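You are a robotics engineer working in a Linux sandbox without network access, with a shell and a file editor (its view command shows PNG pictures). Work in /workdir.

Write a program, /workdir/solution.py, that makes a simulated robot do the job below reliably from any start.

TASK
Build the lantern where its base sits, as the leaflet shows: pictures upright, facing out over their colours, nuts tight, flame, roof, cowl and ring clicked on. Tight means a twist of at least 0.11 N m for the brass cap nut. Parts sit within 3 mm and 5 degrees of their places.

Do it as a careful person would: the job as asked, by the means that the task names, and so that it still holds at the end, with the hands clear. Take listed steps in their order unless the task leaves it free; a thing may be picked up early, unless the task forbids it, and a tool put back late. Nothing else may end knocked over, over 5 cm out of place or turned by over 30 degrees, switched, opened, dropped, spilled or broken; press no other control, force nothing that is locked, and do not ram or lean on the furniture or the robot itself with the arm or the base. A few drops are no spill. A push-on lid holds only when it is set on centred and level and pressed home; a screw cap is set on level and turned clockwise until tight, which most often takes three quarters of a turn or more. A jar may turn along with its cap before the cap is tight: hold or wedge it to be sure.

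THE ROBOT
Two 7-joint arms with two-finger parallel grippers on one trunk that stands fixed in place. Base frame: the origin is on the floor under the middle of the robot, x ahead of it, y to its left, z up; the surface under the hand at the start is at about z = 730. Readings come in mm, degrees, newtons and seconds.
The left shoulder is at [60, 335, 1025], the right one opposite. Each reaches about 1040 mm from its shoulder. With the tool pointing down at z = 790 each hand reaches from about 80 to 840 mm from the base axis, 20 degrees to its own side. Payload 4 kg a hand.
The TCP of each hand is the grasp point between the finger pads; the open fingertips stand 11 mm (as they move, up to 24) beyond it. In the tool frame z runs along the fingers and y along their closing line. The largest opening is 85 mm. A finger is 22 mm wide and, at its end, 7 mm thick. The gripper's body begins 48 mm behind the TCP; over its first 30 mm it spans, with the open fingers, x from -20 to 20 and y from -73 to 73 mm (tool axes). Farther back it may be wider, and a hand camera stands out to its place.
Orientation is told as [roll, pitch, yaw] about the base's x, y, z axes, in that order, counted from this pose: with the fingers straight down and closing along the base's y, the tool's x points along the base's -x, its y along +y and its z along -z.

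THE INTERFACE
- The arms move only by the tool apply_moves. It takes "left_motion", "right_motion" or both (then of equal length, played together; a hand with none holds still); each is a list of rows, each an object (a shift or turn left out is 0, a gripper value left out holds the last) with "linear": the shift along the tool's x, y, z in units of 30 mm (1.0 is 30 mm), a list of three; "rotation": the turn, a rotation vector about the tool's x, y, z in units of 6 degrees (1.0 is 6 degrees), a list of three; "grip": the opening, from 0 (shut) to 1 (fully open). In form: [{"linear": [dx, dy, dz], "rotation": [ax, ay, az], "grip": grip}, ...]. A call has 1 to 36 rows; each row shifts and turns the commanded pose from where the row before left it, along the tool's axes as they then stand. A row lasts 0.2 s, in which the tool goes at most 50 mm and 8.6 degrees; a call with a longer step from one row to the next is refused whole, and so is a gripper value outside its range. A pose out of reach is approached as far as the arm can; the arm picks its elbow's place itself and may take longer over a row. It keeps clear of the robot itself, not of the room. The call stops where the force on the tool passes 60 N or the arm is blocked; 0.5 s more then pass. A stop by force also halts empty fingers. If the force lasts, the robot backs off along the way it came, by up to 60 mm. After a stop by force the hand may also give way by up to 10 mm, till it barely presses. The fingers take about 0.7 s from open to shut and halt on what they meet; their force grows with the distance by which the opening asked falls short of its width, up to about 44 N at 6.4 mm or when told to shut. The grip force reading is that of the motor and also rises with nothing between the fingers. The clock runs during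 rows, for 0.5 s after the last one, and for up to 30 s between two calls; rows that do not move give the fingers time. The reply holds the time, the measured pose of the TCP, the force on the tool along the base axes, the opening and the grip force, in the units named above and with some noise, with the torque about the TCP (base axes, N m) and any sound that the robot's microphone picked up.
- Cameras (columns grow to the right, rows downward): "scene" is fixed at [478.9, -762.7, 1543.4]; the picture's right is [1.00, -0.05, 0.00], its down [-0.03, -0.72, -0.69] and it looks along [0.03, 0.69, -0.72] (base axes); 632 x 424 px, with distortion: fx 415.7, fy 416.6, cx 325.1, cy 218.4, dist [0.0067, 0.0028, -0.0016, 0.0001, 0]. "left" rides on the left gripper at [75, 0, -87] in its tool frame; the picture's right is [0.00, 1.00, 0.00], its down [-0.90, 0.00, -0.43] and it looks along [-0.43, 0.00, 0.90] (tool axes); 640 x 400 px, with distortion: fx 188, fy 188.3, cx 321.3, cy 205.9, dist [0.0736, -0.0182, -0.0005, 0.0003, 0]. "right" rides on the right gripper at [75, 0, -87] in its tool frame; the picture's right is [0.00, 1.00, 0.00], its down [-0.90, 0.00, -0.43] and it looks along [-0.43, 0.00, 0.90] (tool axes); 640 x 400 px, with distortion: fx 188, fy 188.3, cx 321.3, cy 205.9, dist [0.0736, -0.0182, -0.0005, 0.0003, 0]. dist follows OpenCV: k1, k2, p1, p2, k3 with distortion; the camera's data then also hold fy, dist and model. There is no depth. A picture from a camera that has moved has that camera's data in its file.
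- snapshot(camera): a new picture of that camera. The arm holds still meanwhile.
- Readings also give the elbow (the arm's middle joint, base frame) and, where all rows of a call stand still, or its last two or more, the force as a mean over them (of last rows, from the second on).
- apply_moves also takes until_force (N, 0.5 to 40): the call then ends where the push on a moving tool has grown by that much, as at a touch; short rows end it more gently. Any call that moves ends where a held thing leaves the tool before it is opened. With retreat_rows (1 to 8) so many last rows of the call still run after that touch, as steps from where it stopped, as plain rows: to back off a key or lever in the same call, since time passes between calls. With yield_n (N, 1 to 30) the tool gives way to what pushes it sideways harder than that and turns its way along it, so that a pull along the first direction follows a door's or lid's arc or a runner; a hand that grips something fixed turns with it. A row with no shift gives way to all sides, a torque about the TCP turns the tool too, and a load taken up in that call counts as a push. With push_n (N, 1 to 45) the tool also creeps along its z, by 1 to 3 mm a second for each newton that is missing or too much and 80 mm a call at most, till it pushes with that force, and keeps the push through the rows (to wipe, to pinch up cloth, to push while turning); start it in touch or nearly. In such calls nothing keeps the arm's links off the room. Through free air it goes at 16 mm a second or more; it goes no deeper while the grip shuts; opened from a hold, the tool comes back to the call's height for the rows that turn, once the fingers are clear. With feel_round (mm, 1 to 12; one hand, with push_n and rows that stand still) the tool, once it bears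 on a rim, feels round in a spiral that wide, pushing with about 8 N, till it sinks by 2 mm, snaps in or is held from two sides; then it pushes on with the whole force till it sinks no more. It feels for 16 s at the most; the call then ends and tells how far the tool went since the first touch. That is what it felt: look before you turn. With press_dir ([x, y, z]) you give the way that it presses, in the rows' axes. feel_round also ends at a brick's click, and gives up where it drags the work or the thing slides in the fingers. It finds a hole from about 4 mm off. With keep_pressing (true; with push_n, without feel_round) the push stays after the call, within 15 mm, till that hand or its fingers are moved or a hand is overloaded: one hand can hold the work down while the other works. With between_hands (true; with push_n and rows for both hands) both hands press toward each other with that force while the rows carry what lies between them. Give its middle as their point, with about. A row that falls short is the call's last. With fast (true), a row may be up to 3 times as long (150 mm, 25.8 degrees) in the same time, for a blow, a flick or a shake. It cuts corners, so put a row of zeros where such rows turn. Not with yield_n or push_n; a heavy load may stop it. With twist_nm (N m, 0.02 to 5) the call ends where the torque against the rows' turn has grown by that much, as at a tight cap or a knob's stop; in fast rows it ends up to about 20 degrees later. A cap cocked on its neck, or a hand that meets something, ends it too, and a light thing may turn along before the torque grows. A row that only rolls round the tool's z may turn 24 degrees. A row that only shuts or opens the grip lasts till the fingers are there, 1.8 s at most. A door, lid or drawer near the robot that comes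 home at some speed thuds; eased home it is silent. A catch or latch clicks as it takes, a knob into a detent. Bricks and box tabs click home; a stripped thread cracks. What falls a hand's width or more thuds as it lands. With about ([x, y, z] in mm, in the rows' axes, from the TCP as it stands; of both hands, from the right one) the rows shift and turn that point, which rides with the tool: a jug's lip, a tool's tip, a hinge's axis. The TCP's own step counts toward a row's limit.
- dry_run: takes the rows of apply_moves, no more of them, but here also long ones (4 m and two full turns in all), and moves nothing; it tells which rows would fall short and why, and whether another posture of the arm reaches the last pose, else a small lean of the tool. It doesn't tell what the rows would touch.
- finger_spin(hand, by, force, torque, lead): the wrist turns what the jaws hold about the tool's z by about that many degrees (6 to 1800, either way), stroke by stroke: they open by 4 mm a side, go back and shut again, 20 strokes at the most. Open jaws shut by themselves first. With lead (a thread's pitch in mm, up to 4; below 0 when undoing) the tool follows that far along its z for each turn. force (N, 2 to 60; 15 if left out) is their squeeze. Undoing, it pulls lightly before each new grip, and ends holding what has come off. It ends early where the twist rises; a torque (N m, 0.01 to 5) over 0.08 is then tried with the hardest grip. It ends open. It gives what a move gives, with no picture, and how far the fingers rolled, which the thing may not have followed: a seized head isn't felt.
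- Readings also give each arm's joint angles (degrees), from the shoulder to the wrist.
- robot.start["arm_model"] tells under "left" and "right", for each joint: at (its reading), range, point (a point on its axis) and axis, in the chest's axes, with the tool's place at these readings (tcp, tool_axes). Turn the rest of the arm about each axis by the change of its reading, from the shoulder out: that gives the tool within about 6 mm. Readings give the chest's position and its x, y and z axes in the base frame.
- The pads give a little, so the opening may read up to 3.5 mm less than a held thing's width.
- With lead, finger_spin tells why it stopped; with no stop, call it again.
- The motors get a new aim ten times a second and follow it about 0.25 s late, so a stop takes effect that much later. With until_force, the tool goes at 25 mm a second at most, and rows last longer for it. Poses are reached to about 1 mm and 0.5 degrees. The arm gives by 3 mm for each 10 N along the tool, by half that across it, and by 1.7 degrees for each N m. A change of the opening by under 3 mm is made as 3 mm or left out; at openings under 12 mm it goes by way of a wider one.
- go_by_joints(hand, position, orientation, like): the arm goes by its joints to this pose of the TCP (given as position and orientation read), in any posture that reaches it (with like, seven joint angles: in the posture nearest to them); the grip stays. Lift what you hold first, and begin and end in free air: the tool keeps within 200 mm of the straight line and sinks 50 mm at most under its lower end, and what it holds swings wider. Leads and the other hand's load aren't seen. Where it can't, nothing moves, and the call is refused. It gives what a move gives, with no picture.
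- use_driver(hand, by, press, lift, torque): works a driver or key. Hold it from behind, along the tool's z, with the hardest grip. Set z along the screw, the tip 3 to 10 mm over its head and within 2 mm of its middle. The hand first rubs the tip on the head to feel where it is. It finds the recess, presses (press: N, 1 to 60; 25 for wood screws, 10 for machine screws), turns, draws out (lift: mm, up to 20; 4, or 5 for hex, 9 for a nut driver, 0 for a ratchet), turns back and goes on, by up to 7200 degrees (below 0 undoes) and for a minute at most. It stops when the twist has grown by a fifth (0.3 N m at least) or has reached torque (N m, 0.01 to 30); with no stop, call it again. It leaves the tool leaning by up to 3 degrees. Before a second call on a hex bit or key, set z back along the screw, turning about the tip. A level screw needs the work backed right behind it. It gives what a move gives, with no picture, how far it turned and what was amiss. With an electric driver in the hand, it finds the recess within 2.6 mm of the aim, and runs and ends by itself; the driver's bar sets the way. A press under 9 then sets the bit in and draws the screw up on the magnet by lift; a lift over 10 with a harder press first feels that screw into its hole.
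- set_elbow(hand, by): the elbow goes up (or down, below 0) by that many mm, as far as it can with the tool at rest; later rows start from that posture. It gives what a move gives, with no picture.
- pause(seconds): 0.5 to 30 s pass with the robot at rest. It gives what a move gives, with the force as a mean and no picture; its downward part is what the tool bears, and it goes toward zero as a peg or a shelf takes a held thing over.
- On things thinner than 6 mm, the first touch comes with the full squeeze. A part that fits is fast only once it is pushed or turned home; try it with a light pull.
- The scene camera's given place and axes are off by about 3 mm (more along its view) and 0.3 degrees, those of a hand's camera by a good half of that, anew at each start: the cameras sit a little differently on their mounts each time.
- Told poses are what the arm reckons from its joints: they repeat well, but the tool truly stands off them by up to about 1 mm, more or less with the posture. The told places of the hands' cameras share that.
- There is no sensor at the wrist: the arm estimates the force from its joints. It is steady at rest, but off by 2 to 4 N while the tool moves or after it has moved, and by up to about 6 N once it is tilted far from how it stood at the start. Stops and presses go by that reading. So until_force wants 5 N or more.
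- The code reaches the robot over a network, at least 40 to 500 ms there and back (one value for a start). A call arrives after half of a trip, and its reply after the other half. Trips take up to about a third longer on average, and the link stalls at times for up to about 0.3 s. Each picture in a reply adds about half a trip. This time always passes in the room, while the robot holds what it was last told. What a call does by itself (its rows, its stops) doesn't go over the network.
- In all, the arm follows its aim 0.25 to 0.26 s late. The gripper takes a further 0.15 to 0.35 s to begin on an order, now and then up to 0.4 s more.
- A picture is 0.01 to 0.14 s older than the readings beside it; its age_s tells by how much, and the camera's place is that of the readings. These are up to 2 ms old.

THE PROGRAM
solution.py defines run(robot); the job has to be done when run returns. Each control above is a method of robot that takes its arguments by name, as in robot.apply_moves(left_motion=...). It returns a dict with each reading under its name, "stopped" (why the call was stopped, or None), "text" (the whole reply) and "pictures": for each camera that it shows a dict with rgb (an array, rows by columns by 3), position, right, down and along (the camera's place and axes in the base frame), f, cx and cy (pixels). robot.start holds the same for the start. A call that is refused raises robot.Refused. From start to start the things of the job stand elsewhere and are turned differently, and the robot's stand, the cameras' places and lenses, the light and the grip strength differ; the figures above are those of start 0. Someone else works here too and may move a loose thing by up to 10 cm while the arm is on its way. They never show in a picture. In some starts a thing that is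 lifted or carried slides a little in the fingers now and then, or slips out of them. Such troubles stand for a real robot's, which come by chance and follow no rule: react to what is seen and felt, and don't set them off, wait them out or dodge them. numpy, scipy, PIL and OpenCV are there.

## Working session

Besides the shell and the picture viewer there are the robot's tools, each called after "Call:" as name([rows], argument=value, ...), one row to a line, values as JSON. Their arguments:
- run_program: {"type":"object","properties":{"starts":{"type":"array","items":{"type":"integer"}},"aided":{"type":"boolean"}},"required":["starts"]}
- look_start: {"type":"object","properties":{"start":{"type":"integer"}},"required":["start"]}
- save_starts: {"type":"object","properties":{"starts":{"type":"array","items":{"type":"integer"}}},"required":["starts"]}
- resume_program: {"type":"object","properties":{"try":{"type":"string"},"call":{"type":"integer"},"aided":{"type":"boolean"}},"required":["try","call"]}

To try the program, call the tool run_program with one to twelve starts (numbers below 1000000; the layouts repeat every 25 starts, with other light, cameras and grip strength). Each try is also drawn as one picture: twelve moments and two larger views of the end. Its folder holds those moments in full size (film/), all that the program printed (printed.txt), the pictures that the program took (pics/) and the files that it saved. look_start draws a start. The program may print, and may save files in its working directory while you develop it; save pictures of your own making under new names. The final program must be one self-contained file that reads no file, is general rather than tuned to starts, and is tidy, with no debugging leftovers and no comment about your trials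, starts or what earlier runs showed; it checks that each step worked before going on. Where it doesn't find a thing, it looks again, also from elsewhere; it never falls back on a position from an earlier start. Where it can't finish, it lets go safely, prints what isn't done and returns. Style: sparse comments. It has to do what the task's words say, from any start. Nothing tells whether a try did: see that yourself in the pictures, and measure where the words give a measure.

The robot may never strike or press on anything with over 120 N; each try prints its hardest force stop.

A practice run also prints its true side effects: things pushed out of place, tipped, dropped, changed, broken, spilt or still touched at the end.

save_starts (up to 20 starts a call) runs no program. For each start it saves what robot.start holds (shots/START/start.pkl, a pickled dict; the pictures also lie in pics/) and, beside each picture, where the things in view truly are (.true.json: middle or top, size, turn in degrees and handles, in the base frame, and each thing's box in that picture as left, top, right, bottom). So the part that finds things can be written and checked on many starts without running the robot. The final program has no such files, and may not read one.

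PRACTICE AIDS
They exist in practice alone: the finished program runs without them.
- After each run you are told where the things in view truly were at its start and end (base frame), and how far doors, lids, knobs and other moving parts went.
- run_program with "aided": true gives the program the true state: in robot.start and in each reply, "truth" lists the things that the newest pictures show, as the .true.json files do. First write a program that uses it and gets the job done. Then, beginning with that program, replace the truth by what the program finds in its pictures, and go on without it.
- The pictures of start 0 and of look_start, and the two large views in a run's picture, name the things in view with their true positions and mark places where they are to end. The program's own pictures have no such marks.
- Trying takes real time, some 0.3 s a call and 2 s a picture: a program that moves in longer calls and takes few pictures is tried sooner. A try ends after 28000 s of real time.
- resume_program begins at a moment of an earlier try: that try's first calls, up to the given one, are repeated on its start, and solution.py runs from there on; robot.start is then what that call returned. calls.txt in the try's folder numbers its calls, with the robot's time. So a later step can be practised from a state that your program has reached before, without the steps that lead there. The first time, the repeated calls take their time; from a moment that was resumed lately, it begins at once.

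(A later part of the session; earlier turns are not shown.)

```bash
cd /workdir && wc -l src/*.py && cat tools/mk.sh && cat src/a_*.py src/b_*.py
```

```text
   289 src/a_geometry.py
    50 src/b_hand.py
   182 src/c_parts.py
   281 src/d_view.py
   302 src/e_find.py
   241 src/f_arm.py
   253 src/g_plan.py
   521 src/h_build.py
  2119 total
#!/bin/bash
cd /workdir; cat src/*.py dev/log.py "$@" > solution.py; python -m py_compile solution.py && wc -l solution.py
"""Builds the printed lantern with two arms and their hand cameras. Units: mm, degrees, N."""
import contextlib
import functools
import heapq
import itertools
import re

import cv2
import numpy as np
from scipy import ndimage
from scipy.spatial import cKDTree
from scipy.spatial.transform import Rotation

X, Y, Z = np.eye(3)
norm = np.linalg.norm


# ---------------------------------------------------------------- poses

def turn(vector):
    """Pose of a rotation given as a rotation vector in degrees."""
    pose = np.eye(4)
    pose[:3, :3] = cv2.Rodrigues(np.radians(np.asarray(vector, float)))[0]
    return pose


def shift(*vector):
    pose = np.eye(4)
    pose[:3, 3] = np.ravel(vector)
    return pose


def inverse(pose):
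    result = np.eye(4)
    result[:3, :3] = pose[:3, :3].T
    result[:3, 3] = -pose[:3, 3] @ pose[:3, :3]
    return result


def carry(pose, points):
    return np.asarray(points, float) @ pose[:3, :3].T + pose[:3, 3]


def local(pose, points):
    return (np.asarray(points, float) - pose[:3, 3]) @ pose[:3, :3]


def carry_all(poses, points):
    return points @ poses[:, :3, :3].transpose(0, 2, 1) + poses[:, None, :3, 3]


def coordinates(pose, points):
    """Local x, y and z of many points, as three rows."""
    return pose[:3, :3].T @ points.T - (pose[:3, 3] @ pose[:3, :3])[:, None]


def rotation_vector(pose):
    return np.degrees(Rotation.from_matrix(pose[:3, :3]).as_rotvec())


def nudge(step):
    return shift(step[:3]) @ turn(step[3:])


def combined(*families):
    """All products of one pose from each family."""
    return functools.reduce(lambda a, b: (np.asarray(a)[:, None] @ b).reshape(-1, 4, 4), families)


def apart(a, b):
    """Distance and angle between two poses."""
    cosine = (np.sum(a[:3, :3] * b[:3, :3]) - 1) / 2
    return norm(a[:3, 3] - b[:3, 3]), np.degrees(np.arccos(np.clip(cosine, -1, 1)))


def unit(vector):
    return vector / np.maximum(norm(vector, axis=-1, keepdims=True), 1e-9)


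def angle(a, b):
    return np.degrees(np.arccos(np.clip(unit(a) @ unit(b), -1, 1)))


def swing(a, b):
    """Rotation vector of the shortest turn from direction a to direction b."""
    axis = np.cross(a, b)
    if norm(axis) < 1e-9:
        axis = np.cross(a, X if abs(unit(a)[0]) < 0.9 else Y)
    return unit(axis) * angle(a, b)


def bearing(vector):
    return np.degrees(np.arctan2(vector[1], vector[0]))


def towards(degrees):
    return np.array([np.cos(np.radians(degrees)), np.sin(np.radians(degrees)), 0.0])


def multiples(low, high, step):
    return step * np.arange(np.ceil(low / step), np.floor(high / step) + 1)


def spaced(a, b, step):
    """Middles of equal pieces, about `step` long, of the stretch from a to b."""
    a, b = np.asarray(a, float), np.asarray(b, float)
    count = max(1, int(round(norm(b - a) / step)))
    return a + np.multiply.outer((np.arange(count) + 0.5) / count, b - a)


# ---------------------------------------------------------------- shapes

def join(pieces):
    pieces = [(np.zeros((0, 3)), np.zeros((0, 3)))] + list(pieces)
    return np.vstack([p for p, _ in pieces]), np.vstack([t for _, t in pieces])


def line(a, b, step=2.5):
    """Points and tangents along a straight edge."""
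    points = spaced(a, b, step)
    return points, np.tile(unit(np.subtract(b, a)), (len(points), 1))


def circle(radius, centre, step=2.5):
    arcs = np.linspace(0, 2 * np.pi, 4 * max(3, int(np.pi * radius / step / 2)), endpoint=False)
    cos, sin = np.cos(arcs), np.sin(arcs)
    return radius * np.c_[cos, sin, 0 * cos] + centre, np.c_[-sin, cos, 0 * cos]


class Box:
    def __init__(self, low, high, pose=np.eye(4), spacing=(4, 4, 4)):
        self.half, self.spacing = np.abs(np.subtract(high, low)) / 2, spacing
        self.pose = pose @ shift(np.add(low, high) / 2)
        self.hulls = [carry(self.pose, list(itertools.product(*zip(-self.half, self.half))))]

    def distance(self, points):
        beyond = np.abs(coordinates(self.pose, points)) - self.half[:, None]
        return norm(np.maximum(beyond, 0), axis=0) + np.minimum(beyond.max(0), 0)

    def contour(self, eye):
        edges = []
        for axis, a, b in itertools.product(range(3), (-1, 1), (-1, 1)):
            ends = [carry(self.pose, np.roll([end, a, b], axis) * self.half) for end in (-1, 1)]
            edges.append(line(*ends, self.spacing[axis]))
        return join(edges)

    def surface(self, step):
        ticks = [np.linspace(-h, h, int(np.ceil(2 * h / step)) + 1) for h in self.half]
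        grid = np.stack(np.meshgrid(*ticks), -1).reshape(-1, 3)
        return carry(self.pose, grid[(np.abs(grid) > self.half - 1e-6).any(1)])


class Drum(Box):
    """The cylinder about z that fills a box, for quick distances."""

    def distance(self, points):
        x, y, z = coordinates(self.pose, points)
        return np.maximum(np.hypot(x, y) - self.half[0], np.abs(z) - self.half[2])


class Lathe:
    """Solid of revolution about z with a closed, counter-clockwise (radius, height) profile."""

    def __init__(self, profile, pose=np.eye(4), smooth=()):
        self.corners, self.pose, self.smooth = np.array(profile, float), pose, smooth
        self.sides = [(a, b) for a, b in zip(self.corners, np.roll(self.corners, -1, 0)) if a[0] + b[0] > 0]
        self.hulls = [carry(pose, join(circle(r, z * Z, 6) for r, z in side)[0])
                      for side in self.sides if side[1][1] > side[0][1]]

    def distance(self, points):
        x, y, z = coordinates(self.pose, points)
        r = np.hypot(x, y)
        nearest, inside = np.full(r.shape, np.inf), np.zeros(r.shape, bool)
        for a, b in self.sides:
            (dr, dz), pr, pz = b - a, r - a[0], z - a[1]
            along = np.clip((pr * dr + pz * dz) / (dr * dr + dz * dz), 0, 1)
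            nearest = np.minimum(nearest, np.hypot(pr - along * dr, pz - along * dz))
            if dz:
                inside ^= ((a[1] > z) != (b[1] > z)) & (pr < pz * dr / dz)
        return np.where(inside, -nearest, nearest)

    def contour(self, eye):
        eye = local(self.pose, eye)
        reach, facing = max(np.hypot(*eye[:2]), 1e-6), bearing(eye)
        slopes = np.roll(self.corners, -1, 0) - self.corners
        edges = []
        for i, (r, z) in enumerate(self.corners):
            if r:
                points, tangents = circle(r, z * Z, 2)
                out = points[:, :2] @ eye[:2] / r - r
                before, after = (dz * out > dr * (eye[2] - z) for dr, dz in slopes[[i - 1, i]])
                shows = before ^ after if i in self.smooth else before | after
                edges.append((points[shows], tangents[shows]))
        for a, b in self.sides:
            dr, dz = b - a
            grazing = (a[0] + dr / dz * (eye[2] - a[1])) / reach if dz else np.inf
            if abs(grazing) < 1:
                for sign in (-1, 1):
                    out = towards(facing + sign * np.degrees(np.arccos(grazing)))
                    edges.append(line(a[0] * out + a[1] * Z, b[0] * out + b[1] * Z, 1.8))
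        points, tangents = join(edges)
        return carry(self.pose, points), tangents @ self.pose[:3, :3].T

    def surface(self, step):
        rings = [c for a, b in self.sides for c in np.linspace(a, b, int(norm(b - a) / step) + 1, endpoint=False)]
        return carry(self.pose, join(circle(r, z * Z, step) for r, z in rings + [self.corners[-1]])[0])


class Plate(Box):
    """Box with a round hole along z."""

    def __init__(self, low, high, hole):
        super().__init__(low, high)
        self.hole = hole

    def distance(self, points):
        return np.maximum(super().distance(points), self.hole - np.hypot(*coordinates(self.pose, points)[:2]))

    def rims(self, step):
        return [circle(self.hole, self.pose[:3, 3] + side * self.half[2] * Z, step) for side in (-1, 1)]

    def contour(self, eye):
        return join([super().contour(eye)] + self.rims(4))

    def surface(self, step):
        points = super().surface(step)
        return np.vstack([points[self.distance(points) < 0.01], join(self.rims(step))[0]])


class Hoop:
    """Round wire bent to a circle about z."""

    def __init__(self, radius, wire, pose):
        self.radius, self.wire, self.pose = radius, wire, pose
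        cuts = [carry(pose, [(radius + wire * r) * towards(a) + wire * z * Z for r, z, _ in circle(1, 0 * Z)[0][::2]])
                for a in range(0, 361, 15)]
        self.hulls = [np.vstack(pair) for pair in zip(cuts, cuts[1:])]

    def distance(self, points):
        x, y, z = coordinates(self.pose, points)
        return np.hypot(np.hypot(x, y) - self.radius, z) - self.wire

    def contour(self, eye):
        core, tangents = circle(self.radius, 0 * Z)
        core, tangents = carry(self.pose, core), tangents @ self.pose[:3, :3].T
        out = self.wire * unit(np.cross(tangents, core - eye))
        return join([(core + out, tangents), (core - out, tangents)])

    def surface(self, step):
        return np.vstack([hull[:len(hull) // 2] for hull in self.hulls])


class Shape:
    """Union of solids, with further edges that show on their faces."""

    def __init__(self, *solids, marks=()):
        self.solids, self.marks = solids, join(marks)
        self.hulls = [hull for solid in solids for hull in solid.hulls]
        self.corners = np.vstack(self.hulls)
        self.half = np.ptp(self.corners, axis=0) / 2
        self.centre = self.corners.min(0) + self.half
        self.radius = norm(self.corners - self.centre, axis=1).max()

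    def distance(self, points):
        return np.min([solid.distance(points) for solid in self.solids], 0)

    def contour(self, eye):
        return join([solid.contour(eye) for solid in self.solids] + [self.marks])

    def points(self):
        return np.vstack([solid.surface(5 if self.radius < 150 else 14) for solid in self.solids])

    def hides(self, eye, points, margin):
        """Which sight lines from the points to the eye come nearer to the shape than `margin`."""
        span, ways = norm(eye - points, axis=1), unit(eye - points)
        closest = np.sum((self.centre - points) * ways, 1)
        miss = norm(points + closest[:, None] * ways - self.centre, axis=1)
        chord = np.sqrt(np.maximum((self.radius + 3) ** 2 - miss ** 2, 0))
        gone, end = np.maximum(closest - chord, 1.0), np.minimum(closest + chord, span)
        hidden = np.zeros(len(points), bool)
        for _ in range(60):
            live = np.flatnonzero(~hidden & (gone < end))
            if not len(live):
                break
            room = self.distance(points[live] + gone[live, None] * ways[live]) - margin
            hidden[live] = room < 0
            gone[live] += np.maximum(room, 0.6 + 0.03 * gone[live])
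        return hidden


# ---------------------------------------------------------------- the hand

FULL_GAP = 85.0
CAMERA_AT = np.array([75.0, 0.0, -87.0])
DOWN = np.diag([-1.0, 1.0, -1.0, 1.0])
PAD_EDGES = join(line(np.multiply(a, (1, side, 1)), np.multiply(b, (1, side, 1)), step) for side in (-1, 1)
                 for a, b, step in [((-11, 42.6, -20), (-11, 42.6, 5), 3), ((-8, 42.6, 11), (7, 42.6, 11), 3),
                                    ((8.5, 44.5, 10), (8.5, 48, 10), 0.5)])


def fingertip(gap):
    """How far the fingertips stand beyond the TCP at this opening."""
    return np.sqrt(57.15 ** 2 - (gap / 2 - 4.9) ** 2) - 33.0


def link(a, b, half_width, half_thickness):
    dy, dz = np.subtract(b, a)
    pose = shift(0, *a) @ turn(X * np.degrees(np.arctan2(-dy, dz)))
    return Box((-half_width, -half_thickness, -4), (half_width, half_thickness, np.hypot(dy, dz) + 4.5), pose)


@functools.lru_cache(None)
def finger_shape(gap):
    tip, half = fingertip(gap), gap / 2
    closing = np.radians(41.1) - np.arcsin((half - 4.9) / 57.15)
    knee = np.array([30.6 + 31.7 * np.cos(closing - 0.12), -83.5 + 31.7 * np.sin(closing - 0.12)])
    solids = [Box((-16, -20, -70), (16, 20, -48)), Box((-21, -40, -100), (21, 40, -58))]
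    for s in (-1, 1):
        solids += [Box((-11, s * half, tip - 38), (11, s * (half + 7.5), tip)),
                   Box((-7.5, s * (half + 2), tip - 45), (7.5, s * (half + 13.5), tip - 8)),
                   link((s * (half + 8), tip - 45), (s * (half + 25), tip - 51), 13.5, 6.5),
                   link((s * 13, -77), (s * (half + 7.8), tip - 45), 19.5, 6.5),
                   link(knee * (s, 1), (s * (half + 25), tip - 51), 13.5, 6.5),
                   link((s * 30.6, -83.5), knee * (s, 1), 13.5, 7)]
    return Shape(*solids)


WRIST_BOXES = (Drum((-42, -42, -160), (42, 42, -98)),
               Drum((-46, -46, -350), (46, 46, -160)),
               Box((-60, -18, -125), (-36, 18, -84)),
               Box((40, -47, -192), (86, 47, -133)),
               Box((35, -12, -122), (70, 12, -100)),
               Box((-18, -18, -30), (18, 18, 1), shift(CAMERA_AT) @ turn(-25.5 * Y)))


@functools.lru_cache(None)
def hand_shape(gap):
    return Shape(*finger_shape(gap).solids, *WRIST_BOXES)
```

```bash
cd /workdir && cat src/c_*.py src/d_*.py
```

```text
# ---------------------------------------------------------------- the kit
# Places are told from the middle of the base's top, with x towards the blue mark.

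QUARTERS = [turn(90 * k * Z) for k in range(4)]
TABLE, BOARD = -29.0, -20.0
BOARD_LOW, BOARD_HIGH = np.array([-200.0, -370.0]), np.array([140.0, 370.0])
ROD, ROD_TOP, THREAD, PITCH = 55.0, 136.5, 5.3, 0.8
STRIPE, RACK_HEIGHT, PEG_HEIGHT = 11.6, 20.0, 36.0
PANEL_SIDES = [shift(58 * Z) @ turn(90 * k * Y) @ shift(-58 * Z) for k in range(4)]
CORNERS = [(ROD, -ROD), (ROD, ROD), (-ROD, -ROD), (-ROD, ROD)]


def fourfold(edges):
    points, tangents = join(edges)
    return [(carry(quarter, points), carry(quarter, tangents)) for quarter in QUARTERS]


def outline(corners, step):
    return [line(a, b, step) for a, b in zip(corners, corners[1:])]


def cylinder(radius, low, high, x=0, y=0):
    return Lathe([(0, low), (radius, low), (radius, high), (0, high)], shift(x, y, 0))


class Pinch:
    """Where the fingers find a part `width` wide: along the `span` of each stance's z, every `spin` degrees."""

    def __init__(self, width, span, spin=10, stances=(np.eye(4),), clearance=1.4, cost=0):
        self.width, self.span, self.stances, self.clearance, self.cost = width, span, stances, clearance, cost
        self.spins = np.array([turn(degrees * Z) for degrees in range(0, 360, spin)])


def edge_pinch(width, skews, cost):
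    """A pinch anywhere on a panel's rim; with a skew, one finger can get under a panel that lies."""
    rim = [side @ shift(x, 0, 58 + high - 7) for side, (wide, high) in zip(PANEL_SIDES, [(48, 58), (58, 48)] * 2)
           for x in np.linspace(9 - wide, wide - 9, 5)]
    return Pinch(width, (-7 if any(skews) else -20, 7), 180, combined(rim, [turn(skew * X) for skew in skews]), 0.5, cost)


class Kind(Shape):
    """A sort of part with its foot at z = 0. It looks the same `folds` times about z and can rest at the `tilts`."""

    def __init__(self, *solids, colour, pinch, tilts, folds=36, pinches_lying=(), plain=(), marks=(), reversible=False):
        super().__init__(*solids, *plain, marks=marks)
        self.colour, self.coloured, self.tilts, self.folds = colour, Shape(*solids), tilts, folds
        self.pinch, self.pinches_lying, self.foot = pinch, pinches_lying or [pinch], self.hulls[0][:, 1].max()
        self.repeats = [turn(360 / folds * k * Z) for k in range(folds)]
        self.flips = [np.eye(4), shift(2 * self.centre) @ turn(180 * X)][:1 + reversible]


CUP = Kind(Lathe([(0, 0), (24, 0), (24, 23), (19.5, 23), (19.5, 4), (0, 4)]),
           colour='brass', pinch=Pinch(48, (0, 23)), tilts=(0, 90, 180))
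BODY = Kind(Lathe([(0, 0), (19, 0), (19, 40), (13.3, 40), (13.3, 4), (0, 4)]),
            colour='cream', pinch=Pinch(38, (0, 40)), tilts=(0, 90, 180))
BATTERY = Kind(cylinder(13, 0, 34.5), plain=[cylinder(13, 34.5, 48.5), cylinder(4, 48, 50)],
               colour='blue', pinch=Pinch(26, (0, 48.5)), tilts=(0, 90))
FLAME = Kind(Lathe([(13.3, 0), (19, 0), (19, 23), (0, 23), (0, 17), (13.3, 17)]),
             plain=[Lathe([(0, 22), (3.2, 22), (3.2, 26), (5.7, 32), (0.6, 47), (0, 47)], smooth=(2, 3, 4))],
             colour='cream', pinch=Pinch(38, (0, 23)), tilts=(0, 90, 128))
POST = Kind(Box((-10, -10, 0), (10, 10, 126), spacing=(1.7, 1.7, 9)),
            marks=[circle(3.1, 126 * Z)] + fourfold(
                outline([(10, 2.3, 126), (6, 2.3, 126), (6, -2.3, 126), (10, -2.3, 126)], 2)
                + [line((10, y, 0), (10, y, 126), 12) for y in (-2.3, 2.3)]),
            colour='wood', pinch=Pinch(20, (100, 126), 90), tilts=(0, 90), folds=4, reversible=True,
            pinches_lying=[Pinch(20, (100, 126), 90, [shift(-z * Z) for z in (0, 25, 50)]),
                           Pinch(22.5, (100, 126), 90, [shift(-z * Z) @ turn(skew * Z) for z in (0, 25, 50)
                                                        for skew in (-20, 20)], cost=2)])
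PANEL = Kind(Box((-48, -1.5, 0), (48, 1.5, 116)), colour='cream', tilts=(0,), folds=1,
             marks=[line((-48, 1.5, z), (48, 1.5, z), 4) for z in (STRIPE, 116 - STRIPE)],
             pinch=Pinch(3, (86, 116), 180, [shift(x * X) for x in (0, -10, 10, -20, 20)]),
             pinches_lying=[edge_pinch(3, [0], 0), edge_pinch(6, [-16, 16], 0.8), edge_pinch(8, [-30, 30], 1.6),
                            edge_pinch(10, [-40, 40], 3)])
FRAME = Kind(Plate((-68, -68, 0), (68, 68, 8), 42), marks=fourfold([circle(3.5, (ROD, ROD, 8))]),
             colour='teal', pinch=Pinch(27, (0, 8), 90, [shift(y * Y) for y in (-54.5, 54.5)]), tilts=(0,), folds=4)
NUT = Kind(Lathe([(2.7, 0), (10.4, 0), (10.4, 13.2), (8.7, 17.3), (5.2, 19.1), (0, 19.7), (0, 11), (2.7, 11)],
                 smooth=(3, 4)),
           colour='brass', pinch=Pinch(20.8, (0, 13)), tilts=(0, 90, 180),
           pinches_lying=[Pinch(20.8, (0, 13)),
                          Pinch(23.2, (-7, 7), 15, [shift(8 * Z) @ turn(skew * X) for skew in (-40, -18, 18, 40)], cost=1.5)])
ROOF = Kind(Lathe([(0, 0), (41.5, 0), (41.5, 7.5), (52, 7.5), (52, 10), (19, 39.5), (19, 61), (12, 61), (12, 68.5),
                   (0, 68.5)]),
            colour='copper', pinch=Pinch(38, (40, 61)), tilts=(0, 123))
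COWL = Kind(Lathe([(12.3, 0), (25, 0), (25, 10), (19.4, 15.5), (9, 19.5), (0, 20), (0, 8), (12.3, 8)], smooth=(3, 4)),
            plain=[cylinder(3.2, 19, 28)], colour='teal', pinch=Pinch(50, (0, 10)), tilts=(0, 141))
RING = Kind(Lathe([(3.4, 0), (8.9, 0), (8.9, 15), (0, 15), (0, 9), (3.4, 9)]),
            Hoop(17.8, 2.1, shift(34 * Z) @ turn(90 * X)), colour='brass', tilts=(0, 100), folds=2,
            pinch=Pinch(4.4, (17, 54), 180),
            pinches_lying=[Pinch(40.4, (29, 37), 180, [turn(90 * Z)], -0.5), Pinch(17.8, (0, 15)),
                           Pinch(54.6, (-3, 3), 180, [shift(26 * Z) @ turn(100 * X) @ turn(90 * Y) @ flip
                                                      for flip in QUARTERS[::2]], -1)])
BOXES = (POST, PANEL, FRAME)

BASE = Shape(Box((-74, -74, BOARD), (74, 74, -8)), Plate((-74, -74, -12), (74, 74, 0), 24.5))
BASE_BORDERS = join(fourfold([line((59.9, -28, 0.65), (59.9, 28, 0.65), 4)]
                             + [line((63, y, 0.65), (69, y, 0.65), 2) for y in (-31.55, 31.55)]))
BASE_EDGES = join(fourfold([line((74, 38 * s, 0), (74, 70 * s, 0), 4) for s in (-1, 1)]))
RODS = [Shape(cylinder(2.5, -8, ROD_TOP, x, y)) for x, y in CORNERS]
RACK = Shape(*(Box((-40, 2 * side, 0), (40, 14 * side, RACK_HEIGHT)) for side in (-1, 1)))
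RACKS = [shift(x, y, BOARD) @ turn(90 * Z) for x in (-100, 5) for y in (190, 305)]
PEG = Shape(cylinder(2.6, 0, PEG_HEIGHT))
PEGS = [shift(100, y, BOARD) for y in (155, 215, 275, 335)]
RAILS = [Shape(Box((x - 6, -370, BOARD), (x + 6, -200, -8))) for x in (30, 80)]
JIG = ([BASE, *RODS, *RAILS, Shape(cylinder(3, BOARD, BOARD + 9, -35, -135))]
       + [Shape(Box((74, -30, BOARD), (83, 30, -8), quarter)) for quarter in QUARTERS])
FLOORS = [Shape(Box((*BOARD_LOW, TABLE), (*BOARD_HIGH, BOARD))), *RAILS, BASE]
MARKS = ('blue', 'magenta', 'green', 'orange')


class Thing:
    def __init__(self, shape, pose=None):
        self.shape, self.pose = shape, pose

    @property
    def centre(self):
        return carry(self.pose, self.shape.centre)

    @property
    def top(self):
        return carry(self.pose, self.shape.corners)[:, 2].max()

    def hides(self, eye, points, margin):
        return self.shape.hides(local(self.pose, eye), local(self.pose, points), margin)


class Part(Thing):
    """It first meets its mates `entry` above its seat, and ends with its lowest `sunk` out of the fingers' reach.

    A part that clicks has a `knob`: its width, and the height of the shoulder under it that the fingertips press on.
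    """

    def __init__(self, name, kind, seat, entry, sunk=0, mates=(), knob=None, stand=None, mark=None):
        super().__init__(kind, stand)
        self.name, self.seat, self.entry, self.sunk = name, seat, entry, sunk
        self.mates, self.knob, self.mark = list(mates), knob, mark
        self.certain = stand is not None
        self.inspected = self.astray = self.placed = self.done = False
        self.origin, self.detours, self.tried = None, 0, []

    @property
    def spot(self):
        return carry(self.pose, self.shape.coloured.centre)

    @property
    def guided(self):
        """Whether it runs down a rod or grooves, which take it the last of the way by themselves."""
        return self.entry > 100

    @contextlib.contextmanager
    def bound_for(self, stand, pose):
        """Lets a pose in a rack or on a peg take the place of its seat for a while."""
        kept = self.seat, self.entry, self.mates
        self.seat, self.entry, self.mates = pose, stand.entry, [stand]
        try:
            yield
        finally:
            self.seat, self.entry, self.mates = kept


def leaflet(site):
    """The parts in the order of the leaflet's steps."""
    def at(*place):
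        return site @ shift(*place)

    cup = Part('candle cup', CUP, at(0, 0, -8), 8, sunk=8)
    body = Part('candle body', BODY, at(0, 0, -4), 19, sunk=19, mates=[cup])
    battery = Part('battery', BATTERY, at(0, 0, 0), 36, sunk=36, mates=[body])
    flame = Part('flame top', FLAME, at(0, 0, 36), 14, mates=[battery, body], knob=(11.4, 23))
    posts = [Part('post', POST, at(*corner, -8), ROD_TOP + 8, stand=site @ peg) for corner, peg in zip(CORNERS, PEGS)]
    panels = []
    for picture, mark in ('flower', 'magenta'), ('wave', 'blue'), ('sun', 'orange'), ('leaf', 'green'):
        seat = site @ QUARTERS[MARKS.index(mark)] @ shift(ROD * X) @ turn(-90 * Z)
        beside = [post for post in posts if apart(post.seat, seat)[0] < 70]
        panels.append(Part(picture + ' panel', PANEL, seat, 118, mates=beside, mark=mark))
    frame = Part('top frame', FRAME, at(0, 0, 118), ROD_TOP - 118, sunk=-11, stand=at(55, -285, -8))
    nuts = [Part('cap nut', NUT, at(x, y, 126 + THREAD), ROD_TOP - 126 - THREAD, sunk=-4) for x, y in CORNERS]
    roof = Part('roof', ROOF, at(0, 0, 118.5), 7.5, mates=[frame], knob=(24, 61))
    cowl = Part('cowl', COWL, at(0, 0, 179.5), 7.5, mates=[roof], knob=(6.4, 20))
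    ring = Part('ring', RING, at(0, 0, 199.5) @ turn(90 * Z), 8, mates=[cowl], knob=(4.4, 15))
    return [cup, body, battery, flame, *posts, *panels, frame, *nuts, roof, cowl, ring]


# ---------------------------------------------------------------- pictures

class View:
    """A picture and the place of its camera; a hand's calibration applies to all its pictures."""

    def __init__(self, picture, arm=None):
        self.rgb, self.arm = picture['rgb'].astype(np.float32), arm
        self.focal = np.array([picture['f'], picture.get('fy', picture['f'])])
        self.middle = np.array([picture['cx'], picture['cy']])
        self.distortion = picture.get('dist', np.zeros(5))
        self.told = shift(picture['position'])
        self.told[:3, :3] = np.transpose([picture['right'], picture['down'], picture['along']])
        self.offset = np.zeros(3)
        self.free = np.ones(self.rgb.shape[:2], np.float32)
        if arm:
            self.on_tool = inverse(arm.pose) @ shift(arm.bias) @ self.told
            self.free -= self.silhouette([Thing(finger_shape(round(arm.gap)), arm.pose)], 3)

    @property
    def pose(self):
        return shift(self.arm.bias + self.offset) @ self.told @ self.arm.mount if self.arm else self.told

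    @property
    def eye(self):
        return self.pose[:3, 3]

    def tint(self):
        """Logarithms of red over green, of green over blue and of green."""
        red, green, blue = cv2.split(np.log(cv2.GaussianBlur(self.rgb, (0, 0), 0.7) + 4))
        return np.dstack([red - green, green - blue, green])

    def grain(self):
        return cv2.GaussianBlur(grain(self.tint), (0, 0), 1) * self.free[..., None]

    def project(self, points, pose=None):
        points = local(self.pose if pose is None else pose, points)
        x, y = np.moveaxis(points[..., :2] / np.maximum(points[..., 2:], 1.0), -1, 0)
        k1, k2, p1, p2, k3 = self.distortion
        r = np.minimum(x * x + y * y, 3.6)
        scale = 1 + r * (k1 + r * (k2 + r * k3)) + 2 * (p1 * np.clip(y, -2, 2) + p2 * np.clip(x, -2, 2))
        return np.stack([x * scale + p2 * r, y * scale + p1 * r], -1) * self.focal + self.middle

    def rays(self, pixels):
        flat = cv2.undistortPoints((pixels[:, None] - self.middle) / self.focal, np.eye(3), np.array(self.distortion))
        return np.c_[flat[:, 0], np.ones(len(flat))] @ self.pose[:3, :3].T

    def scale(self, point):
        """Pixels to a millimetre at a point."""
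        return self.focal[0] / max(local(self.pose, point)[2], 30)

    def shows(self, points):
        return sample(self.free, self.project(points)) > 0.99

    def silhouette(self, things, grow):
        hulls = [self.project(carry(thing.pose, hull)) for thing in things for hull in thing.shape.hulls]
        return cv2.dilate(fill(hulls, self.rgb.shape[:2]), np.ones((2 * grow + 1,) * 2, np.uint8))

    def agreement(self, points, tangents, poses):
        """For each of many poses, how well the picture's edges run along these."""
        scores = np.zeros(len(poses))
        for first in range(0, len(poses) if len(points) else 0, 1000):
            pixels, ahead = (self.project(carry_all(poses[first:first + 1000], p)) for p in (points, points + tangents))
            scores[first:first + 1000] = np.sum(sample(self.grain, pixels) * doubled(unit(ahead - pixels)), (1, 2))
        return scores


def doubled(tangents):
    x, y = np.moveaxis(tangents, -1, 0)
    return np.stack([y * y - x * x, -2 * x * y], -1)


def grain(tint):
    """The edges' normals with their angles doubled, so that their sense does not count."""
    along_y, along_x = np.gradient(cv2.GaussianBlur(tint, (0, 0), 0.8) * np.float32((2, 2.5, 1)), axis=(0, 1))
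    xx, xy, yy = (np.sum(a * b, 2) for a, b in [(along_x, along_x), (along_x, along_y), (along_y, along_y)])
    return np.dstack([xx - yy, 2 * xy]) / (cv2.dilate(xx + yy, None) + 0.0006)[..., None]


def sample(image, pixels, method=cv2.INTER_LINEAR):
    grid = np.clip(pixels, -9, 9999).astype(np.float32).reshape(len(pixels), -1, 2)
    return cv2.remap(image, grid, None, method).reshape(pixels.shape[:-1] + image.shape[2:])


def fill(hulls, size):
    mask = np.zeros(size, np.float32)
    for hull in hulls:
        corners = np.round(np.clip(hull, -9999, 9999) * 8).astype(np.int32)
        cv2.fillConvexPoly(mask, cv2.convexHull(corners), 1.0, shift=3)
    return mask


def plane(low, high, step, height):
    """Grid of points on a level plane, with x along its rows."""
    x, y = np.meshgrid(*(np.arange(a, b + step / 2, step) for a, b in zip(low, high)))
    return np.stack([x, y, np.full(x.shape, float(height))], -1)


# ---------------------------------------------------------------- fitting edges

def steps(profiles):
    return norm(ndimage.gaussian_filter1d(profiles, 1.5, axis=1, order=1), axis=2) * 2


def ridges(profiles):
    return -ndimage.gaussian_filter1d(profiles.min(2), 2, axis=1, order=2) * 4


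def search(view, pixels, tangents, reach, response):
    """Offset across each edge point to the likeliest edge within reach, and that edge's strength."""
    normals = tangents[:, ::-1] * (-1, 1)
    offsets = np.arange(-np.ceil(reach) - 3, np.ceil(reach) + 3.1, 0.5)
    across = pixels[:, None] + offsets[:, None] * normals[:, None]
    strength = response(sum(sample(view.rgb, across + k * tangents[:, None], cv2.INTER_CUBIC) for k in (-1, 0, 1)) / 3)
    left, here, right = strength[:, :-2], strength[:, 1:-1], strength[:, 2:]
    found = offsets[1:-1] + 0.25 * (left - right) / np.minimum(left - 2 * here + right, -1e-6)
    peaks = np.where((here >= left) & (here > right) & (here > 2.5) & (np.abs(found) <= reach), here, 0)
    best = np.arange(len(pixels)), np.argmax(np.sqrt(peaks) / (1 + (found / reach) ** 2), axis=1)
    return normals, np.where(peaks[best] > 0, found[best], 0), peaks[best]


def solve_edges(tracks, spread, reaches, trust):
    """Parameters that lay the tracked edges on those pictured, and how well the pictures bear them out.

    A track holds a view, points, tangents, a response, the pixels to a millimetre
    and a function from the parameters and points to pixels.
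    """
    values, prior = np.zeros(len(spread)), np.diag(np.square(1 / np.asarray(spread, float)))
    support = [0.0]
    for reach in reaches:
        hessian, gradient, support = prior.copy(), -prior @ values, []
        for view, points, tangents, response, scale, project in tracks:
            pixels, span = project(values, points), max(1.5, reach * scale)
            along = unit(project(values, points + 0.1 * tangents) - pixels)
            normals, misses, strengths = search(view, pixels, along, span, response)
            slopes = np.transpose([np.sum((project(values + step, points) - pixels) * normals, 1) / 0.01
                                   for step in 0.01 * np.eye(len(values))])
            clear = strengths / (strengths + 4)
            weights = clear / (1 + (3.5 * misses / span) ** 2) * trust / max(len(points), 40)
            hessian += slopes.T @ (slopes * weights[:, None])
            gradient += slopes.T @ (misses * weights)
            support += list(clear / (1 + (misses / max(0.6, 0.4 * scale)) ** 2))
        values += np.linalg.solve(hessian, gradient)
    return values, np.sum(support) / (len(support) + 10)


def unscreened(view, points, screens):
    shown = view.shows(points)
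    for screen in screens:
        shown[shown] = ~screen.hides(view.eye, points[shown], 0.3)
    return shown


def visible_edges(view, shape, pose, others=()):
    eye = local(pose, view.eye)
    points, tangents = shape.contour(eye)
    shown = unscreened(view, carry(pose, points), others) & (shape.distance(points) > -0.2)
    shown[shown] = ~shape.hides(eye, points[shown], -0.15)
    return points[shown], tangents[shown]


def fit(shape, pose, views, spread, reach=3.0, frame=None, others=()):
    """Refines a pose by the shape's edges; `spread` is its doubt along and about the axes of `frame`."""
    frame = shift(carry(pose, shape.centre)) if frame is None else frame
    start = inverse(frame) @ pose

    def moved(values):
        return frame @ nudge(values) @ start

    tracks = []
    for view in views:
        points, tangents = visible_edges(view, shape, pose, others)
        if len(points) > 5:
            tracks.append((view, points, tangents, steps, view.scale(carry(pose, points.mean(0))),
                           lambda values, points, view=view: view.project(carry(moved(values), points))))
    values, support = solve_edges(tracks, spread, np.geomspace(reach, 0.8, 7), 100)
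    return moved(values), support


def colouring(kind, pose, views, others):
    """How far the pixels that the part would cover at this pose have its colour."""
    points = carry(pose, kind.coloured.points[::1 + len(kind.coloured.points) // 150])
    tints = [sample(view.tint, view.project(points))[unscreened(view, points, others)] - view.arm.grey for view in views]
    return np.sum(np.minimum(likeness(kind.colour, np.vstack(tints)), 1)) / (sum(map(len, tints)) + 1)


def shortlist(shape, poses, scores, count, gap):
    """The best poses that differ by more than `gap` somewhere on the shape."""
    corners = carry_all(poses, shape.centre + shape.half * [(1, 1, 1), (1, -1, -1), (-1, 1, -1)])
    chosen, scores = [], np.array(scores, float)
    for _ in range(count):
        best = np.argmax(scores)
        chosen.append(poses[best])
        scores[norm(corners - corners[best], axis=2).max(1) <= gap] = -np.inf
    return chosen


def best_fit(kind, guesses, views, others, frame=None):
    """Pose and support for the best of the guesses; each has a pose, a spread and a handicap."""
    results = []
    for guess, spread, handicap in guesses:
        pose, support = fit(kind, guess, views, spread, 3.5, frame, others)
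        results.append((support + 0.3 * colouring(kind, pose, views, others) - handicap, pose, support))
    return max(results, key=lambda result: result[0])[1:]


@functools.lru_cache(None)
def slides(kind):
    """The ways in which a part can slide and pivot between the pads; only the frame is heavy enough to droop."""
    size = min(kind.radius / 75, 1)
    sideways = [shift(x * X) for x in multiples(-0.6 * kind.half[0], 0.6 * kind.half[0], 1.3 + size)]
    drops = [shift(z * Z) for z in multiples(-30 * np.sqrt(size), 10 * size, 1.3 + size / 2)]
    pivots = [turn(tilt * Y) for tilt in multiples(-45, 45, 2 / size)]
    droops = [turn((x, y, 0)) for x in multiples(-12, 12, 2 if kind is FRAME else 90) for y in multiples(-12, 12, 2 / size)]
    return np.array(drops), combined(sideways, drops, pivots), combined(drops, droops)


def fit_held(kind, pose, views, others, pads):
    """The pose of a held part, which may have slid from the one expected."""
    firm, loose = (1, 0.3, 0.3, 0.2, 0.4, 0.3), (1.5, 0.3, 1.5, 0.2, 1.5, 0.3)
    guesses = [(pose, firm, 0), (pose, loose, 0.03)]
    edges = [[rows[::1 + len(rows) // 80] for rows in visible_edges(view, kind, pose, others)] for view in views]
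    for family in slides(kind):
        poses = pads @ family @ inverse(pads) @ pose
        scores = sum(view.agreement(*seen, poses) for view, seen in zip(views, edges))
        guesses += [(guess, loose, 0.08) for guess in shortlist(kind, poses, scores, int(np.log(len(poses))) + 1, 3)]
    return best_fit(kind, guesses, views, others, pads)[0]


def straight_edges(views, spot, within, heights):
    """The clearest straight edges round the spot, as middles and spans, placed in space by the other views."""
    found, ticks = [], line(-X / 2, X / 2, 0.1)
    for view in views:
        segments = cv2.createLineSegmentDetector(quant=1).detect(np.uint8(np.clip(view.tint[..., 2] * 80 - 195, 0, 255)))[0]
        for rays in view.rays(segments.reshape(-1, 2)).reshape(-1, 2, 3):
            a, b = (view.eye + np.outer((heights - view.eye[2]) / min(ray[2], -0.01), ray) for ray in rays)
            middles, spans = ((b + sign * a[:, None]).reshape(-1, 3) for sign in (1, -1))
            likely = (np.abs(norm(spans, axis=1) - 85) < 55) & (norm((middles / 2 - spot)[:, :2], axis=1) < within)
            if angle(*rays) > 5 and likely.any():
                edges = np.zeros((likely.sum(), 4, 4))
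                edges[:, :3, 0], edges[:, :3, 3] = spans[likely], middles[likely] / 2
                scores = sum(other.agreement(*ticks, edges) for other in views)
                found.append((scores.max() + angle(*rays) / 4, edges[scores.argmax(), :3, ::-3].T))
    return [edge for _, edge in heapq.nlargest(80, found, key=lambda entry: entry[0])]


def poses_along(kind, middle, span):
    """Poses of a box that has this stretch on one of its long edges."""
    poses = [np.zeros((0, 4, 4))]
    for axis in X, Z:
        reach, play = kind.half * (1 - axis), kind.half @ axis - norm(span) / 2 + 3
        if play > 0:
            rolls = [turn(roll * axis) for roll in np.arange(0, 360, 90 / norm(reach))]
            shifts = [shift(slide * axis - reach - kind.centre) for slide in multiples(-play, play, 2.5)]
            poses.append(combined([shift(middle) @ turn(swing(axis, span))], rolls, shifts))
    return np.vstack(poses)


def calibrate(views, site):
    """Mount error of a hand's camera and the base's pose as that hand finds it."""
    on_tool = np.mean([view.on_tool for view in views], 0)

    def placed(values):
        return shift(values[6:9]) @ site @ turn(values[9] * Z)

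    tracks = []
    for view in views:
        tracks.append((view, *PAD_EDGES, steps, 1.2,
                       lambda values, points, view=view: view.project(points, on_tool @ nudge(values[:6]))))
        for (points, tangents), response in (BASE_BORDERS, ridges), (BASE_EDGES, steps):
            shown = view.shows(carry(site, points))
            if shown.any():
                tracks.append((view, points[shown], tangents[shown], response, view.scale(site[:3, 3]),
                               lambda values, points, view=view:
                               view.project(carry(placed(values), points), view.told @ nudge(values[:6]))))
    spread, reaches = [2, 2, 3, 0.2, 0.2, 0.2, 9, 9, 9, 5], [7, 6, 6, 5, 5, 4, 3, 2, 1, 1, 1]
    values, support = solve_edges(tracks, spread, reaches, 100)
    return nudge(values[:6]), placed(values), support
```

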